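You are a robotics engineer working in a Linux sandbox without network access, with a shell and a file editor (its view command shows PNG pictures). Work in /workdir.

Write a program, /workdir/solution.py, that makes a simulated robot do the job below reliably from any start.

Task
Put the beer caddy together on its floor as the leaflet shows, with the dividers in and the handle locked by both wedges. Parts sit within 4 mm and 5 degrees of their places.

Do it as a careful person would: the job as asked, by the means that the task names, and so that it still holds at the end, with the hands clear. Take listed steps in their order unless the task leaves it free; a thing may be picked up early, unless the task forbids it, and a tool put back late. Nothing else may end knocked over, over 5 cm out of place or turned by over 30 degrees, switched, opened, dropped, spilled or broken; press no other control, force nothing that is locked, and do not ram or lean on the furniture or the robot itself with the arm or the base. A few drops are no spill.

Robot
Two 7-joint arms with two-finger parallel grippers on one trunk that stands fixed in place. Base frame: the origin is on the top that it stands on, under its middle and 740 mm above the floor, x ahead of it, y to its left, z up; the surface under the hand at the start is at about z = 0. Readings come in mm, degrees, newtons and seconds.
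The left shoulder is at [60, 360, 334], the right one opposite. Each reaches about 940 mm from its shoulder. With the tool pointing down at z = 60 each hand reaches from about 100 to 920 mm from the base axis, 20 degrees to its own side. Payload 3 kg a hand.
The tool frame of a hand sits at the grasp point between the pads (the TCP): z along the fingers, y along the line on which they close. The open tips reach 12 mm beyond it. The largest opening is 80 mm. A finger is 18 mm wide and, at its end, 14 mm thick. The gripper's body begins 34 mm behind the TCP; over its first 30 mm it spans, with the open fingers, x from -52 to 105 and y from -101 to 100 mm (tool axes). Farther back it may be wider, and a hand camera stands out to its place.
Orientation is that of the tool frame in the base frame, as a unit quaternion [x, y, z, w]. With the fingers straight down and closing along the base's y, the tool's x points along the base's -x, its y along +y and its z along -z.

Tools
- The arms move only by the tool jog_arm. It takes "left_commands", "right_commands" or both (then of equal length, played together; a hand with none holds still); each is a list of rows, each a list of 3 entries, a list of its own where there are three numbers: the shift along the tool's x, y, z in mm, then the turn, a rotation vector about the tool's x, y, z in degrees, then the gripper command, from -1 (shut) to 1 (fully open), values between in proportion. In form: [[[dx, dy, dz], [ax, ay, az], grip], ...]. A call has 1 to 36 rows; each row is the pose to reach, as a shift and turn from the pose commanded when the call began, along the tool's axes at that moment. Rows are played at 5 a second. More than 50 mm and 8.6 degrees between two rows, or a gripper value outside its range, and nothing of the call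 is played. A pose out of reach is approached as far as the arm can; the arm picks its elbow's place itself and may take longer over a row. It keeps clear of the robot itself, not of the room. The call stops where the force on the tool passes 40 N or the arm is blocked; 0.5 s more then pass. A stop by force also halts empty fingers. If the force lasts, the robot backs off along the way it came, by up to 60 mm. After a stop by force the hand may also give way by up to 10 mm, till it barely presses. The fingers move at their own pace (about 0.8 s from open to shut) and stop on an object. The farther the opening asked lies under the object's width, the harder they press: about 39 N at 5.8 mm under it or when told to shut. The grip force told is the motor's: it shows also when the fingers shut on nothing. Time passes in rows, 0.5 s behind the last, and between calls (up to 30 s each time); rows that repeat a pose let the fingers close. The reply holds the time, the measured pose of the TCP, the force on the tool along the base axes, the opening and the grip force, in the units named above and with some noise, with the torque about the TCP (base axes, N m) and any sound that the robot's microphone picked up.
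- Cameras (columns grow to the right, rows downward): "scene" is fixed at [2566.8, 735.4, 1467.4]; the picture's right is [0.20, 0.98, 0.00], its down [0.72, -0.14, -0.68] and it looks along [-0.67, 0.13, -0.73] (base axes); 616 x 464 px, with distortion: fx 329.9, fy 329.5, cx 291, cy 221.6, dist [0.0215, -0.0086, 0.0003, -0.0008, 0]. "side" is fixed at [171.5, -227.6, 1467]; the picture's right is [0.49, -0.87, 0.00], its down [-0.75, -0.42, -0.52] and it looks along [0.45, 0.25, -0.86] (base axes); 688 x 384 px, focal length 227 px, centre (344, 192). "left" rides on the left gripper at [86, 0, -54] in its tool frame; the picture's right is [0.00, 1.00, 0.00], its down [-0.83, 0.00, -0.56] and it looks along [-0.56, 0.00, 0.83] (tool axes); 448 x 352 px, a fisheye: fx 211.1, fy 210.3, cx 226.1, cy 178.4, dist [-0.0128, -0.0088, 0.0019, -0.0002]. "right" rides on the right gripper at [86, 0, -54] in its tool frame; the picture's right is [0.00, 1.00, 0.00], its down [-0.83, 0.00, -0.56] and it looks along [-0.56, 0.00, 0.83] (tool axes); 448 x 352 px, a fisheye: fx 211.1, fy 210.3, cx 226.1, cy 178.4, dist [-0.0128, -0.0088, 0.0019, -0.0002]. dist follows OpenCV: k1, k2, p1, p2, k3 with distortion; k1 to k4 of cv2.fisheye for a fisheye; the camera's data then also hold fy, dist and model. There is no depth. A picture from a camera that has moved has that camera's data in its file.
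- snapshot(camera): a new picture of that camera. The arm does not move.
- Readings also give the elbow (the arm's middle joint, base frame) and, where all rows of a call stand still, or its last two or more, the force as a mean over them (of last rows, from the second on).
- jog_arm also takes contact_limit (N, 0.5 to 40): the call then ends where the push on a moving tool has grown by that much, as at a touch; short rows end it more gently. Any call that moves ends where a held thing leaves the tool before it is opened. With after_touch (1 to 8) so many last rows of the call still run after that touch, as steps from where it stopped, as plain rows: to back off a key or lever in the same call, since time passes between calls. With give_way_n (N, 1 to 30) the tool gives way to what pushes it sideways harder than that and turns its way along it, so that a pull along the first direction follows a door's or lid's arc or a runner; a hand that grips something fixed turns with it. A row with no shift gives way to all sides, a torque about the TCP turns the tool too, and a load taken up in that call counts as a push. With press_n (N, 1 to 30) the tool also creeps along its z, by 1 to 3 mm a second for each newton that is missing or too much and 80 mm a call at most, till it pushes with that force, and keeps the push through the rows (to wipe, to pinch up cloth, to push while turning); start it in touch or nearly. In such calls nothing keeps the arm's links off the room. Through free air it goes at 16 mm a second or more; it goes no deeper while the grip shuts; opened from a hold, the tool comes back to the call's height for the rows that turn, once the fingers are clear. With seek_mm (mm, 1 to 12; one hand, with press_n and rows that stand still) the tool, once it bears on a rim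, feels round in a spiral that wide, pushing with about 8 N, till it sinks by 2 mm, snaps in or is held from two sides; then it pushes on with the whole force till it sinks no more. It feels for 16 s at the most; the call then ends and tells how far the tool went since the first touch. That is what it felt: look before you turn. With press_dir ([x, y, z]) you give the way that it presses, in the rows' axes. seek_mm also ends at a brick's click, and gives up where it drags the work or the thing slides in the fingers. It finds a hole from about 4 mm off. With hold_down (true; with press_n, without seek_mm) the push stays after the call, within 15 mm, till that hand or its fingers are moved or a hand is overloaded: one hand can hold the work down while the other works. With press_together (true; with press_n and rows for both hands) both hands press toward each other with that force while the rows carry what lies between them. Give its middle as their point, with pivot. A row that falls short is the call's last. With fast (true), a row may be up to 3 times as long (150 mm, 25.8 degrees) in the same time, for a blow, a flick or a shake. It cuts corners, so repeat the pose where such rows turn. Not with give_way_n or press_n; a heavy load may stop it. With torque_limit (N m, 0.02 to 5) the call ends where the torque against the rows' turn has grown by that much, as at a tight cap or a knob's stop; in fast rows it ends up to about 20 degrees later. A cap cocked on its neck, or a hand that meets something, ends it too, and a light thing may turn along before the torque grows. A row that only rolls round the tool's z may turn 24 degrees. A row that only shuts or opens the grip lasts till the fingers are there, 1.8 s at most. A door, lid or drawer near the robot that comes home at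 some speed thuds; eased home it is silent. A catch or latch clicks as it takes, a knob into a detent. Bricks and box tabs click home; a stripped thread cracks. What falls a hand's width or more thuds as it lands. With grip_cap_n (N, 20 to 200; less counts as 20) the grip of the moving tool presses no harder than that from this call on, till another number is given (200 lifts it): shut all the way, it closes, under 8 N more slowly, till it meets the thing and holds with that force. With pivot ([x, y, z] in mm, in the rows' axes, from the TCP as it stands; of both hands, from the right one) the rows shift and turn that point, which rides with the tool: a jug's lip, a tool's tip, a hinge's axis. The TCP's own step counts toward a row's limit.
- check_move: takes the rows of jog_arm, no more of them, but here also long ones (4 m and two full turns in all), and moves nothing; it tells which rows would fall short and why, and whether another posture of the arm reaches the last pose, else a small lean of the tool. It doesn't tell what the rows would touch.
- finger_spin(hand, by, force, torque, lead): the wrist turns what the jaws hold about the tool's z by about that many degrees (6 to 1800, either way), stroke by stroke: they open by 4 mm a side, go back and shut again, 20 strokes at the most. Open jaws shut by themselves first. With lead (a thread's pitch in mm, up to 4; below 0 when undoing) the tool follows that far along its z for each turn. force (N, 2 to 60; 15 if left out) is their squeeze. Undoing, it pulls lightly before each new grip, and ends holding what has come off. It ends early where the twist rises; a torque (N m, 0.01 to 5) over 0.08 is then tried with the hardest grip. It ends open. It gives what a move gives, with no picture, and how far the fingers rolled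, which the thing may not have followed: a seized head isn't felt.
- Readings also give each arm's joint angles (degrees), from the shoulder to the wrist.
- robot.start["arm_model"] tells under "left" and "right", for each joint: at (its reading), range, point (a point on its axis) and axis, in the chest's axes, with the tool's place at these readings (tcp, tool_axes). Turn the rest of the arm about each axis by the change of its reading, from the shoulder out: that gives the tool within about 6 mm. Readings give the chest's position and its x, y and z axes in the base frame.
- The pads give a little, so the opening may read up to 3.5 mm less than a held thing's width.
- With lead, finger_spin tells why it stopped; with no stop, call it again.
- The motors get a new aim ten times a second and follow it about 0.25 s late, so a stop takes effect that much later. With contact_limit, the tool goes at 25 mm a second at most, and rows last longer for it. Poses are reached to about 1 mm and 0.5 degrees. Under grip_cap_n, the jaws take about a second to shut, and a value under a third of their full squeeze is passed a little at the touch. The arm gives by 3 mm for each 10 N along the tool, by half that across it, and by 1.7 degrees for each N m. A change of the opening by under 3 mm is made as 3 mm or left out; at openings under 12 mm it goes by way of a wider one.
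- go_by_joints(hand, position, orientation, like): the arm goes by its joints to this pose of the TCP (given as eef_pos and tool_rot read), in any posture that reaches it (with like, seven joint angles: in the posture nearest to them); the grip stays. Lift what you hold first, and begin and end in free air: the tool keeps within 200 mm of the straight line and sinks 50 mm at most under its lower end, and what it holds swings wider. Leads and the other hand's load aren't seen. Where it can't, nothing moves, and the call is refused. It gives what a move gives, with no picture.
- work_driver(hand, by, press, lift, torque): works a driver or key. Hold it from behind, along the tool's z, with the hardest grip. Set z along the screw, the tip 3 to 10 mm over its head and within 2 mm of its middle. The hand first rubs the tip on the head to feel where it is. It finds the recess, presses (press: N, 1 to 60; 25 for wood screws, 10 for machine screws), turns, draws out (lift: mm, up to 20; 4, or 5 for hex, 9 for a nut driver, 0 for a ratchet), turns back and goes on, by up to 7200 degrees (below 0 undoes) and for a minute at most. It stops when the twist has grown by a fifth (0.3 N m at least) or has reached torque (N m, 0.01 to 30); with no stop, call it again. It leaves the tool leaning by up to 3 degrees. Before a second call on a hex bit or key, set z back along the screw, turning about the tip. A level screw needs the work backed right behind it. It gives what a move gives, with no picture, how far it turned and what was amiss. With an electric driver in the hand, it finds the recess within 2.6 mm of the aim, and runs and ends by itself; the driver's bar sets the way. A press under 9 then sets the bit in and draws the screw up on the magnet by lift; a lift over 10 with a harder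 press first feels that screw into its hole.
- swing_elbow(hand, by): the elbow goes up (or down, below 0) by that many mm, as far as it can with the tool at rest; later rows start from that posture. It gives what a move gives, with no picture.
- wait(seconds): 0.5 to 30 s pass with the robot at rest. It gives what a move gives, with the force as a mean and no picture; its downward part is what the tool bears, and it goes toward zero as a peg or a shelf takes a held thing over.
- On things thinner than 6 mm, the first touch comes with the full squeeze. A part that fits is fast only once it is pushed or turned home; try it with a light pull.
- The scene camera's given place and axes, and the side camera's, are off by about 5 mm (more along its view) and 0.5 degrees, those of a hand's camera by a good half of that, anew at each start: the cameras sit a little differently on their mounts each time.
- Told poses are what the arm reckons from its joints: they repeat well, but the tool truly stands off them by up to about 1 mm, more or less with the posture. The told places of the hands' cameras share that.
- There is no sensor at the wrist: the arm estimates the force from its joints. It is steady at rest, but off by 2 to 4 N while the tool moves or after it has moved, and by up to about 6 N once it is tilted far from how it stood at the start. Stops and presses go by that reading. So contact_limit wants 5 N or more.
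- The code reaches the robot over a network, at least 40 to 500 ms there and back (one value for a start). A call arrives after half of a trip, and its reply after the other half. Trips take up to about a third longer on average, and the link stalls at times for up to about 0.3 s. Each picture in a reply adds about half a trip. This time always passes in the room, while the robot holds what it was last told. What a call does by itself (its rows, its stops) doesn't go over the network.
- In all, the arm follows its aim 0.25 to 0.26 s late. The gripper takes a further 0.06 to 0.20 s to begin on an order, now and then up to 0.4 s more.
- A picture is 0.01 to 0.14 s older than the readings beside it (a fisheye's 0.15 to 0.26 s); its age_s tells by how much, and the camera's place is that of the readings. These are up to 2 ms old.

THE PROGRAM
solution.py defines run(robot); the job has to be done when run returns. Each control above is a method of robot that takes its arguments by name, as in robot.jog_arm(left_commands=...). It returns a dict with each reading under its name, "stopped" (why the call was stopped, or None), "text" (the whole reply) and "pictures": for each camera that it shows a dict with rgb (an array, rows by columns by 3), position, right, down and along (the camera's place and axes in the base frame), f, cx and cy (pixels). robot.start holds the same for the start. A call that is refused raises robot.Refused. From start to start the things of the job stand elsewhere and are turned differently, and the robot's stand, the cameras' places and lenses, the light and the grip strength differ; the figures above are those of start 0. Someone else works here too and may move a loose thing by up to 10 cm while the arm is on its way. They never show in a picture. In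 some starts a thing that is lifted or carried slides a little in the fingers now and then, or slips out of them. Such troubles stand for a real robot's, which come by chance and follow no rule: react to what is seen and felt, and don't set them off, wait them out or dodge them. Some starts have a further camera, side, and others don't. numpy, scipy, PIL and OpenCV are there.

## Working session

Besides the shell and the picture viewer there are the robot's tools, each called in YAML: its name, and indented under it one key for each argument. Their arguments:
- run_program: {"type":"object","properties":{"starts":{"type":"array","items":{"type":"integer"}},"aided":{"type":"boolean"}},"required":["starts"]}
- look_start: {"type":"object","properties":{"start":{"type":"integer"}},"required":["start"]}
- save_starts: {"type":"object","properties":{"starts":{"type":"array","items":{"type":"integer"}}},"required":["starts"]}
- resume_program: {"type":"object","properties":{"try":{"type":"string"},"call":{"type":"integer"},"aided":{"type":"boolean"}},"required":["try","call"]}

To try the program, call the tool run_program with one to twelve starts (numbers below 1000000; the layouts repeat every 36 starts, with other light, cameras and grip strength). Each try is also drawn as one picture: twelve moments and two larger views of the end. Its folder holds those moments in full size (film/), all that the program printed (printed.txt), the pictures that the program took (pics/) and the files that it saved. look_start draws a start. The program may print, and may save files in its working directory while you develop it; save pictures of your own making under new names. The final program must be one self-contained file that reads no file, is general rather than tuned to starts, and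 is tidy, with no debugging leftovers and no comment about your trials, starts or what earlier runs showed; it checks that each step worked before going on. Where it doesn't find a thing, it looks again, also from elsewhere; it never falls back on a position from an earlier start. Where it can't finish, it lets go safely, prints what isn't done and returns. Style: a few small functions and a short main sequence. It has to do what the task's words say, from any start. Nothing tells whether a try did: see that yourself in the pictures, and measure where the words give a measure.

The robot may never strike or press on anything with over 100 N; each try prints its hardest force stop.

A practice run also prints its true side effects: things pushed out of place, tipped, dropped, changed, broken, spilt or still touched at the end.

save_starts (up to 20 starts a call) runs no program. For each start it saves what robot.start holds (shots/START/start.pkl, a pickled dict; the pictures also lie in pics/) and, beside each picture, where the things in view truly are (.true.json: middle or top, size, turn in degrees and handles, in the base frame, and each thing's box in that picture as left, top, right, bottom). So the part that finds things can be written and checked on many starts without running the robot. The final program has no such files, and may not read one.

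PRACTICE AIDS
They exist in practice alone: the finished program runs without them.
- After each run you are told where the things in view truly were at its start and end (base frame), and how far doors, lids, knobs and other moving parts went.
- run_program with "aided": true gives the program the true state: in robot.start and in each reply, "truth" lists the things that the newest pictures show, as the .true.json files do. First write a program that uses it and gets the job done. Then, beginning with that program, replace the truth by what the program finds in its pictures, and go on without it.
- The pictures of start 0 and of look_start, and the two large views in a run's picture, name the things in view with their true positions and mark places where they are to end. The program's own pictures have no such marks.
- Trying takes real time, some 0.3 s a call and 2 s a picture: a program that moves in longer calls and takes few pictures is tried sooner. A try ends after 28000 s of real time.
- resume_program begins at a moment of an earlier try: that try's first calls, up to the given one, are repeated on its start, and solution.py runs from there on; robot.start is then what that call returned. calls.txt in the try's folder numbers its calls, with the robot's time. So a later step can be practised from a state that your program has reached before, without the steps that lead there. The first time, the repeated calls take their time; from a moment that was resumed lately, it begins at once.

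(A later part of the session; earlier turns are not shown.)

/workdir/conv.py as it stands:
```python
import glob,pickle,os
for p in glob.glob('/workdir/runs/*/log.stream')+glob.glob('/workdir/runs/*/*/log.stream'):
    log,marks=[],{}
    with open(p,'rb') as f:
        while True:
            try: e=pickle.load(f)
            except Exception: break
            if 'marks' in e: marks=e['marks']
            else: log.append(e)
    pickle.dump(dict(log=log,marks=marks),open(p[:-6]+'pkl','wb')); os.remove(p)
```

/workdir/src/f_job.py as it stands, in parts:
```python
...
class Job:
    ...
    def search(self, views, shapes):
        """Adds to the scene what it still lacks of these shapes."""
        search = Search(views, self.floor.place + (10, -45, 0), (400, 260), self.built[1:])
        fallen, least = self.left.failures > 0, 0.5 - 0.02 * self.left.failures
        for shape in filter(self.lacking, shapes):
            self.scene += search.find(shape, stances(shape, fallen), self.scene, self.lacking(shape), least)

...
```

```bash
cd /workdir && python conv.py; cat > dg2.py <<'EOF'
import sys,glob,re
for d in sorted(glob.glob('/workdir/runs/'+sys.argv[1]),key=lambda d:int(d.split('start')[1])):
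    out=[]
    for l in open(d+'/printed.txt'):
        if m:=re.match(r'== step (\S+) .*call (\d+)',l): out.append(f'[{m[1]}@{m[2]}]')
        elif 'no free hand' in l: break
        elif 'Setback' in l or 'CRASH' in l: out.append('!'+l.split('Setback:')[-1].strip().replace('the ','').replace('part ','').replace('HARNESS ','')[:16])
        elif m:=re.search(r'pick (\w)\w+ \[(.*?)\]',l): out.append(m[1]+str([round(float(x)) for x in m[2].split()]).replace(' ',''))
        elif m:=re.match(r'width (\S+)',l):
            if not(8<float(m[1])<9.1 or 11.5<float(m[1])<12.3 or 19<float(m[1])<20): out.append('w'+m[1])
    print(d.split('/')[-1],*out,'\n')
EOF
python dg2.py '029_*'
```

```text
029_start1 [-1@50] r[555,-20,9] !DROP. r[563,9,9] [0@111] r[850,-299,146] [1@146] l[270,-300,145] [2@181] r[338,-110,23] [3@225] r[376,-109,23] !DROP. r[743,-109,23] [4@330] l[262,-165,19] [5@389] r[388,-126,7] w15.4 !slipped out of f r[381,-127,9] w28.0 w0.0 !fingers missed p !slipped out of f l[781,-110,24] [6@543] r[819,-110,24] [7@602] !no slat can be g !no slat can be g !no slat can be g !no slat can be g !no slat can be g !no slat can be g !no slat can be g 

029_start3 [-1@51] l[582,8,9] !DROP. !no handle is in  !no handle is in  !no handle is in  !no handle is in  

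029_start5 [-1@51] r[564,-19,9] !DROP. r[564,-2,9] [0@113] r[851,-300,146] [1@148] l[270,-300,146] [2@190] r[338,-111,23] !DROP. l[375,-109,22] !does not go in. !does not go in. !does not go in. !does not go in. !does not go in. !does not go in. 

029_start7 [-1@51] r[572,-19,9] !DROP. r[581,-9,10] w17.7 [0@130] r[849,-300,146] [1@168] l[269,-300,145] [2@203] r[338,-110,23] !DROP. l[375,-109,23] [3@304] r[742,-110,23] [4@367] r[346,-162,24] !does not go in. [5@438] l[780,-74,19] [6@496] r[819,-110,24] [7@560] r[300,-110,23] !DROP. r[308,-113,22] !fingers missed p r[309,-112,22] w28.2 

029_start9 [-1@52] r[573,-8,9] !DROP. r[579,-19,9] [0@114] r[850,-300,146] [1@149] l[270,-300,145] [2@184] r[338,-110,23] [3@228] r[376,-110,23] [4@292] l[744,-110,22] [5@354] r[819,-110,24] !DROP. l[782,-110,23] [6@451] r[300,-110,23] [7@506] !no slat can be g !no slat can be g !no slat can be g !no slat can be g !no slat can be g !no slat can be g !no slat can be g 

029_start11 [-1@51] r[581,-15,9] !DROP. r[567,-14,9] w17.6 [0@130] r[851,-300,146] [1@166] l[270,-301,145] [2@201] r[339,-111,23] !DROP. l[744,-110,23] [3@303] r[820,-110,24] [4@358] l[782,-111,24] [5@414] r[301,-111,23] !DROP. !no slat can be g !no slat can be g !no slat can be g !no slat can be g !no slat can be g r[377,-111,23] !fingers missed p 

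029_start13 [-1@52] l[541,-48,9] !DROP. r[533,-26,10] w17.6 [0@131] r[850,-300,146] [1@169] l[270,-299,146] [2@204] r[338,-110,23] [3@248] r[376,-110,23] [4@309] l[744,-110,23] !DROP. l[710,-107,20] [5@406] r[819,-110,24] !DROP. l[286,-148,20] [6@501] !no slat can be g !no slat can be g l[763,-105,35] w10.0 [7@628] l[780,-111,22] 

029_start16 [-1@52] r[779,29,9] !DROP. !no handle is in  !no handle is in  !no handle is in  !no handle is in  !no handle is in  !no handle can be [0@341] r[850,-299,146] [1@377] l[270,-300,145] [2@412] r[339,-110,23] !DROP. l[376,-109,22] 

029_start18 [-1@50] r[553,-117,9] !DROP. l[559,-143,9] [0@112] r[850,-400,146] [1@151] r[270,-400,145] [2@205] r[339,-210,23] !DROP. l[381,-210,22] [3@303] r[744,-209,23] [4@367] l[271,-195,19] [5@424] r[782,-210,24] [6@489] r[820,-210,24] !DROP. r[805,-220,21] w37.4 [7@608] l[346,-279,15] w27.3 

029_start20 [-1@51] r[564,22,9] !DROP. !is no longer whe r[531,-17,9] [0@145] r[849,-300,146] [1@180] l[270,-300,145] [2@215] r[338,-110,23] !DROP. l[376,-110,23] [3@317] r[743,-110,24] !DROP. l[264,-149,19] [4@416] l[821,-74,20] [5@477] !no slat can be g !no slat can be g !no slat can be g !no slat can be g !no slat can be g !no slat can be g r[787,-110,23] [6@701] !is no longer whe !is no longer whe l[751,-116,24] !fingers missed p !no slat can be g !no slat can be g !no slat can be g l[751,-115,22] w27.1 [7@939] !no slat can be g !no slat can be g !no slat can be g !no slat can be g !no slat can be g !no slat can be g !no slat can be g 

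029_start26 [-1@50] r[579,-73,9] !DROP. l[585,-97,9] !slipped out of f l[585,-97,9] [0@150] r[849,-350,146] [1@188] l[270,-350,145] [2@223] r[338,-161,23] [3@267] r[376,-160,23] [4@325] l[743,-160,23] !DROP. l[740,-151,34] [5@419] r[781,-160,23] !DROP. r[823,-160,23] [6@515] l[300,-160,23] [7@571] r[785,-181,15] !fingers missed p r[788,-180,18] w37.4 !slipped out of f l[707,-208,6] w37.1 

029_start29 [-1@52] l[543,-22,9] !DROP. l[528,-20,8] w17.8 [0@140] r[851,-299,146] [1@175] l[270,-300,145] [2@210] r[339,-110,23] !DROP. l[377,-110,23] [3@310] r[744,-109,24] [4@371] l[412,-117,6] !fingers missed p l[413,-117,6] w28.3 !DROP. l[782,-109,24] [5@506] r[401,-120,11] w27.5 w18.7 [6@577] l[263,-89,19] [7@637] r[819,-109,24] !left arm took an 
```

```bash
cd /workdir && ls && wc -l src/* && grep -n "cache" src/*.py
```

```text
build.py
cam.py
conv.py
dev.py
dg.py
dg2.py
e_mem.py
e_r.py
e_r2.py
e_w.py
e_x.py
ed.py
f2.sh
fake.py
final.py
h_drop.py
lg.py
lib0.py
mont.py
p.sh
pics
rect.py
runs
shots
solution.py
src
start0
t_18.py
t_18b.py
t_67.py
t_aim.py
t_al.py
t_b.py
t_b2.py
t_b3.py
t_ba.py
t_c.py
t_ch.py
t_cl.py
t_col.py
t_diag.py
t_e.py
t_fake.py
t_fit.py
t_fl.py
t_fl2.py
t_fw.py
t_fw2.py
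t_g.py
t_gj.py
t_h.py
t_h2.py
t_ho.py
t_hp.py
t_kin.py
t_l.py
t_la.py
t_la2.py
t_la3.py
t_la4.py
t_leaf.py
t_ln.py
t_ln2.py
t_m.py
t_m2.py
t_me.py
t_mem.py
t_mem2.py
t_mo.py
t_o.py
t_p.py
t_pic.py
t_pk.py
t_plan.py
t_pole.py
t_put.py
t_pv.py
t_q.py
t_r.py
t_r2.py
t_ref.py
t_res.py
t_rm.py
t_rs.py
t_rv.py
t_s.py
t_s2.py
t_sd.py
t_search.py
t_sg.py
t_sh.py
t_show.py
t_sl.py
t_slip.py
t_sn.py
t_st.py
t_v.py
t_views.py
t_w.py
t_wd.py
t_wf.py
t_wf2.py
t_wg.py
t_wo.py
t_wt.py
t_wv.py
t_x.py
t_z.py
tmp
tr.py
tr2.py
  252 src/a_geometry.py
   90 src/b_kinematics.py
  297 src/c_vision.py
  264 src/d_arms.py
  158 src/e_plan.py
  508 src/f_job.py
   17 src/g_main.py
   50 src/x_dev.py
   49 src/x_test1.py
 1685 total
src/a_geometry.py:8:from functools import cache, cached_property
src/c_vision.py:93:    @cached_property
src/c_vision.py:97:    @cached_property
src/c_vision.py:107:    @cached_property
src/c_vision.py:216:    @cache
src/d_arms.py:42:@cache
```

```bash
cd /workdir && cat p.sh && ./p.sh 029_start5 1 200 | cut -c1-220
```

```text
#!/bin/bash
# p.sh RUN FROMSTEP [lines]
sed -n "/== step $2 /,\$p" runs/$1/printed.txt | grep -v "^again" | sed 's/the force on the tool changed by as much as was asked.*/touch/; s/; the commanded pose.*//' | cut -c1-190 | head -${3:-30}
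== step 1 end panel call 148 clock 261.9 cpu 66
[0.86, 0.82] [] pick left [ 270.3 -300.3  145.5] moved [   0.3    3.6   -0.0   -0.0    0.8 -178.6]
width 12.0 force [ 0.0 -0.8  0.9]
[0.44, 0.35, 0.23] in hand 0.42 [ 0.6 -1.0 -0.8  0.0  0.3 -0.0] 0.01
[0.46, 0.37, 0.31] in hand 0.46 [-0.2  0.2 -0.1  0.0 -0.1  0.0] -0.01
stop [ 0.0  0.0 23.0] nudge [0.0 0.0 0.0] [ 1.3 -1.1 -1.0] lag 0.2 sway [-0.6] off [-0.4 -0.1  0.1 -0.1 -0.1  0.2]
[0.32, 0.26, 0.24] in hand 0.36 [-0.2 -0.0  0.1 -0.0  0.0  0.0] 0.0
stop [0.0 0.0 7.0] nudge [0.0 0.0 0.0] [ 0.0  0.8 -0.3] lag 0.5 sway [-0.6] off [-0.0  0.2  0.4 -0.1 -0.1  0.2]
[0.27, 0.25, 0.24] in hand 0.38 [-0.3 -0.0  0.1 -0.0 -0.0 -0.0] 0.02
stop [ 0.0  0.0 -0.5] nudge [0.0 0.0 0.0] [0.6 1.2 1.1] lag 0.7 sway [-0.6] off [-0.4  0.2  0.6 -0.1 -0.1  0.2]
placed [-0.6 -2.0  0.3  1.2 -0.7 -0.8] 0.35 [-1.1]
  #188 stopped in row 14 (left hand): touch
pressed [1.9 1.9 0.6] 0.2
== step 2 slat call 190 clock 337.6 cpu 77
[0.87, 0.83] [] pick right [ 338.5 -110.6   23.3] moved [ -0.5   1.1   0.3   0.0   0.0 179.9]
width 8.5 force [-3.1 -0.1  1.6]
Setback: HARNESS DROP.
[0.74, 0.74, 0.74] [0.7, 0.7, 0.7] [0.76, 0.76, 0.75] [0.83, 0.83] [] pick left [ 375.4 -109.3   21.5] moved [-0.0 -1.0  0.1 -0.1 -0.0 -0.1]
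width 8.5 force [-0.1  1.5  0.5]
in hand 0.83 [ 0.4  0.2  2.1  0.0  0.1 -0.0] 0.12
REFUSED go_by_joints it found no way there; nothing moved
width 8.5 force [-0.8 -3.0  2.3]
in hand 0.86 [-0.3 -1.6  2.0 -0.1  0.1 -0.1] 0.43
in hand 0.84 [ 0.0  0.5 -0.2 -0.0  0.2  0.0] 0.02
stop [  0.0   0.0 164.0] nudge [0.0 0.0 0.0] [-0.6 -0.4  1.7] lag 0.2 sway [-1.1 -1.7] off [ 0.0  0.2 -0.2  0.2  0.2  0.1]
in hand 0.76 [ 0.1 -0.6 -0.0  0.0  0.0  0.0] 0.0
stop [  0.0   0.0 127.0] nudge [0.0 0.0 0.0] [-3.6 -1.6  1.7] lag 0.4 sway [-1.1 -2.2] off [-0.2 -0.2 -0.1  0.2  0.2  0.1]
in hand 0.78 [ 0.3  0.3  2.0 -0.0 -4.4  0.0] 0.59
stop [  0.0   0.0 110.0] nudge [0.0 0.0 0.0] [-0.7  0.1  4.6] lag 12.7 sway [-1.7  0.0] off [ 0.5  0.6  3.6  0.2 -4.8  0.3]
in hand 0.72 [ 0.2  0.2  1.9 -0.0 -3.9 -0.0] 0.52
stop [  0.0   0.0 110.0] nudge [0.0 0.0 0.0] [-1.2 -1.3  4.1] lag 12.7 sway [-1.1  0.0] off [-0.3  0.2  3.8  0.0 -4.7  0.4]
in hand 0.69 [ 0.2 -0.1  2.2 -0.0 -4.4 -0.0] 0.44
stop [  0.0   0.0 110.0] nudge [0.0 0.5 0.0] [-2.9 -2.5  3.8] lag 12.7 sway [-1.1  0.0] off [ 0.3  0.4  3.5  0.1 -4.9  0.3]
Setback: the part does not go in.
in hand 0.73 [ 0.8 -0.1 -0.0 -0.0 -0.4 -0.0] 0.06
REFUSED go_by_joints it found no way there; nothing moved
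REFUSED go_by_joints it found no way there; nothing moved
REFUSED go_by_joints it found no way there; nothing moved
width 8.5 force [-1.6  5.7 -5.1]
in hand 0.81 [ 0.8  0.4 -1.2  0.1  0.2 -0.1] 0.06
REFUSED go_by_joints it found no way there; nothing moved
REFUSED go_by_joints it found no way there; nothing moved
width 8.5 force [ 0.7 -3.9  2.7]
in hand 0.83 [-1.2 -2.0  2.1 -0.1 -0.1 -0.2] 0.59
in hand 0.85 [-0.0  0.5 -0.2 -0.0  0.1  0.0] -0.0
stop [  0.0   0.0 164.0] nudge [0.0 0.0 0.0] [-2.5  0.6  2.6] lag 0.2 sway [-1.1  0.0] off [-0.3  0.2 -0.2 -0.1  0.2 -0.2]
in hand 0.77 [ 0.0 -0.2 -0.1  0.0  0.0 -0.0] 0.0
stop [  0.0   0.0 127.0] nudge [0.0 0.0 0.0] [-3.5  0.3  2.3] lag 0.4 sway [-1.7  0.0] off [ 0.1 -0.3 -0.0 -0.1  0.2 -0.2]
in hand 0.74 [ 0.1  0.1  2.0  0.0 -4.3  0.0] 0.45
stop [  0.0   0.0 110.0] nudge [0.0 0.0 0.0] [-2.1 -1.1  4.7] lag 12.6 sway [-1.7  0.0] off [-0.1 -0.0  3.9 -0.1 -4.6 -0.1]
in hand 0.73 [ 0.4  0.0  2.0 -0.0 -3.9  0.0] 0.5
stop [  0.0   0.0 110.0] nudge [0.0 0.0 0.0] [-1.3 -1.6  4.4] lag 12.3 sway [-1.7  0.0] off [ 0.4  0.7  3.7  0.1 -4.6  0.4]
[0.62, 0.55, 0.47] in hand 0.72 [ 0.3 -0.2  2.2 -0.0 -4.2  0.0] 0.43
stop [  0.0   0.0 110.0] nudge [0.0 0.5 0.0] [-1.6 -0.3  4.8] lag 12.5 sway [-1.7  0.0] off [ 0.4  0.6  3.6  0.0 -4.7  0.2]
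Setback: the part does not go in.
in hand 0.75 [-0.7  0.3  0.2 -0.0 -0.5 -0.0] 0.12
width 8.5 force [ 1.9  2.9 -5.6]
in hand 0.81 [-0.0 -0.3 -0.0  0.0  0.2 -0.1] 0.01
width 8.5 force [-1.8 -3.1  4.0]
in hand 0.69 [-2.0 -0.9 -1.3 -0.1 -1.3  0.0] 0.22
in hand 0.85 [-0.0 -0.4  0.8 -0.0  1.2 -0.0] 0.41
stop [  0.0   0.0 164.0] nudge [0.0 0.0 0.0] [-2.2 -1.1  1.6] lag 2.5 sway [-1.1  0.0] off [-0.1 -0.7  0.9  0.0  0.8 -0.1]
in hand 0.74 [ 0.1  0.2  0.0 -0.0 -0.1  0.0] -0.0
stop [  0.0   0.0 127.0] nudge [0.0 0.0 0.0] [-3.8 -1.5  0.3] lag 0.0 sway [-1.1  0.0] off [ 0.4 -0.3 -0.1  0.0 -0.1 -0.1]
[0.69, 0.63, 0.62] in hand 0.75 [ 0.8 -0.0  0.3 -0.0 -5.6  0.0] 0.42
stop [  0.0   0.0 110.0] nudge [0.0 0.0 0.0] [-1.2 -2.8  4.0] lag 13.1 sway [-1.1 -1.7] off [ 0.1  0.1  1.3  0.0 -6.2  0.0]
in hand 0.73 [-0.0 -0.1 -0.4 -0.0 -5.6 -0.0] 0.44
stop [  0.0   0.0 110.0] nudge [0.0 0.0 0.0] [-1.0 -2.3  4.6] lag 12.7 sway [-1.1  0.0] off [-1.1  0.3  1.2 -0.1 -6.1  0.1]
[0.62, 0.6, 0.57] in hand 0.57 [-0.1  0.1 -0.1 -0.0 -5.3 -0.0] 0.32
stop [  0.0   0.0 110.0] nudge [0.0 0.5 0.0] [-3.5 -0.7  5.9] lag 12.5 sway [-1.1  0.0] off [-1.1  0.8  1.0 -0.1 -6.1  0.3]
Setback: the part does not go in.
in hand 0.76 [ 2.1  0.6 -1.3  0.0 -0.3 -0.0] 0.21
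REFUSED go_by_joints it found no way there; nothing moved
REFUSED go_by_joints it found no way there; nothing moved
width 8.5 force [-0.3  1.7 -1.0]
in hand 0.92 [-1.5  0.2  0.2 -0.0 -0.0 -0.3] 0.28
width 8.5 force [-3.2 -4.9  2.7]
in hand 0.86 [-0.2 -1.4  1.4 -0.1 -0.1  0.1] 0.25
in hand 0.81 [ 0.1  0.2 -0.0 -0.0  0.1  0.0] -0.0
stop [  0.0   0.0 164.0] nudge [0.0 0.0 0.0] [-1.8  0.7  0.6] lag 0.3 sway [-1.1  0.0] off [-0.3 -0.2 -0.1  0.2  0.2  0.2]
in hand 0.8 [ 0.0  0.1 -0.1 -0.0  0.0  0.0] -0.0
stop [  0.0   0.0 127.0] nudge [0.0 0.0 0.0] [-1.4  0.2  1.5] lag 0.5 sway [-1.7  0.0] off [ 0.2 -0.3  0.0  0.2  0.2  0.2]
in hand 0.76 [ 0.4  0.2  2.2  0.0 -4.4  0.1] 0.48
stop [  0.0   0.0 110.0] nudge [0.0 0.0 0.0] [-1.6 -1.8  2.3] lag 12.7 sway [-1.7  0.0] off [ 0.1  0.1  3.4  0.0 -4.9  0.1]
in hand 0.77 [ 1.1 -0.0  2.4 -0.0 -4.7 -0.0] 0.57
stop [  0.0   0.0 110.0] nudge [0.0 0.0 0.0] [-2.7 -2.1  4.6] lag 13.3 sway [-1.7  0.0] off [ 0.2 -0.1  3.5  0.0 -5.2  0.0]
in hand 0.77 [-0.0 -0.3  2.3 -0.0 -4.0 -0.0] 0.54
stop [  0.0   0.0 110.0] nudge [0.0 0.5 0.0] [-1.4 -0.6  4.3] lag 12.5 sway [-1.7  0.0] off [-0.9  0.3  3.8  0.0 -4.6  0.0]
Setback: the part does not go in.
in hand 0.84 [-0.1  0.0  0.4 -0.0 -0.3 -0.1] -0.0
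REFUSED go_by_joints it found no way there; nothing moved
REFUSED go_by_joints it found no way there; nothing moved
REFUSED go_by_joints it found no way there; nothing moved
width 8.5 force [ 2.7  8.7 -1.6]
in hand 0.73 [-0.4  0.3 -0.7  0.2  0.1 -0.0] 0.01
width 8.5 force [-0.3 -4.0  1.3]
in hand 0.7 [-0.1 -0.3 -0.1 -0.1 -0.5  0.1] 0.02
in hand 0.81 [ 0.1  0.4  0.2  0.0  0.2 -0.0] -0.0
stop [  0.0   0.0 164.0] nudge [0.0 0.0 0.0] [-3.3 -4.2  2.1] lag 0.8 sway [-1.1 -3.3] off [-0.3  0.3  0.1 -0.1  0.4  0.2]
in hand 0.81 [ 0.3 -0.2 -0.1 -0.0  0.0  0.0] 0.0
stop [  0.0   0.0 127.0] nudge [0.0 0.0 0.0] [-1.8 -1.5  2.6] lag -0.3 sway [-1.1  0.0] off [-0.0 -0.3 -0.4 -0.0  0.1  0.1]
in hand 0.71 [-0.0  0.0  0.1 -0.0 -5.1  0.0] 0.45
stop [  0.0   0.0 110.0] nudge [0.0 0.0 0.0] [-3.1 -1.9  4.2] lag 12.2 sway [-1.1  0.0] off [ 0.3  0.2  1.5  0.1 -5.7  0.3]
[0.65, 0.64, 0.62] in hand 0.63 [ 0.2 -0.2  0.2 -0.0 -4.9 -0.0] 0.44
stop [  0.0   0.0 110.0] nudge [0.0 0.0 0.0] [-2.0 -1.4  4.7] lag 12.2 sway [-1.1  0.0] off [ 0.0  0.7  1.7 -0.0 -5.5  0.2]
[0.69, 0.6, 0.57] in hand 0.66 [ 0.2 -0.0 -0.1 -0.0 -5.0  0.0] 0.38
stop [  0.0   0.0 110.0] nudge [0.0 0.5 0.0] [-2.1  0.2  4.9] lag 11.8 sway [-1.1  0.0] off [ 0.0  0.4  1.5  0.1 -5.5  0.3]
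Setback: the part does not go in.
in hand 0.81 [-1.1  0.1  1.3  0.0 -0.3 -0.1] 0.34
width 8.5 force [ 2.4  6.3 -5.0]
in hand 0.87 [-0.4 -0.0 -0.8 -0.2 -0.0  0.3] 0.01
width 8.5 force [-1.1 -5.3  2.1]
in hand 0.73 [ 0.0 -0.6  0.3  0.2 -0.1  0.2] -0.07
in hand 0.78 [ 0.1 -0.1  0.3  0.0  0.0 -0.0] 0.05
stop [  0.0   0.0 164.0] nudge [0.0 0.0 0.0] [-1.1 -2.6  1.9] lag 0.6 sway [-1.1 -1.7] off [-0.5 -0.3  0.5  0.0  0.0 -0.1]
in hand 0.78 [ 0.0 -0.1 -0.0 -0.0 -0.0  0.0] 0.02
stop [  0.0   0.0 127.0] nudge [0.0 0.0 0.0] [-1.0 -1.5  1.4] lag -0.2 sway [-1.1  0.0] off [-0.3  0.1 -0.3  0.0  0.0 -0.1]
[0.67, 0.64, 0.61] in hand 0.67 [ 0.0  0.1 -0.2 -0.0 -5.3  0.0] 0.43
stop [  0.0   0.0 110.0] nudge [0.0 0.0 0.0] [-1.1 -2.4  6.0] lag 12.7 sway [-0.6  0.0] off [-1.2  0.5  1.5  0.0 -5.9  0.0]
[0.69, 0.64, 0.64] in hand 0.64 [ 0.8  0.0  0.3 -0.0 -5.0 -0.0] 0.42
stop [  0.0   0.0 110.0] nudge [0.0 0.0 0.0] [-3.3 -1.3  5.7] lag 12.5 sway [-0.6  0.0] off [ 0.3  0.7  1.9 -0.0 -5.6  0.1]
[0.62, 0.59, 0.59] in hand 0.66 [ 0.4 -0.2  0.3 -0.0 -5.3  0.0] 0.46
stop [  0.0   0.0 110.0] nudge [0.0 0.5 0.0] [-1.9 -1.5  5.6] lag 12.6 sway [-0.6  0.0] off [-0.6  0.5  1.8  0.0 -5.8  0.1]
Setback: the part does not go in.
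Stopped because the part does not go in. Not done: slat, slat, slat, slat, slat, slat, long divider, short divider, short divider, handle, wedge, wedge, setting the wedges straight.
  #669 stopped in row 10 (right hand): touch
MB 390 cpu 202 
----------------------------------------------------------------------------------------------------------------------------------------------------------------------------------------------
```

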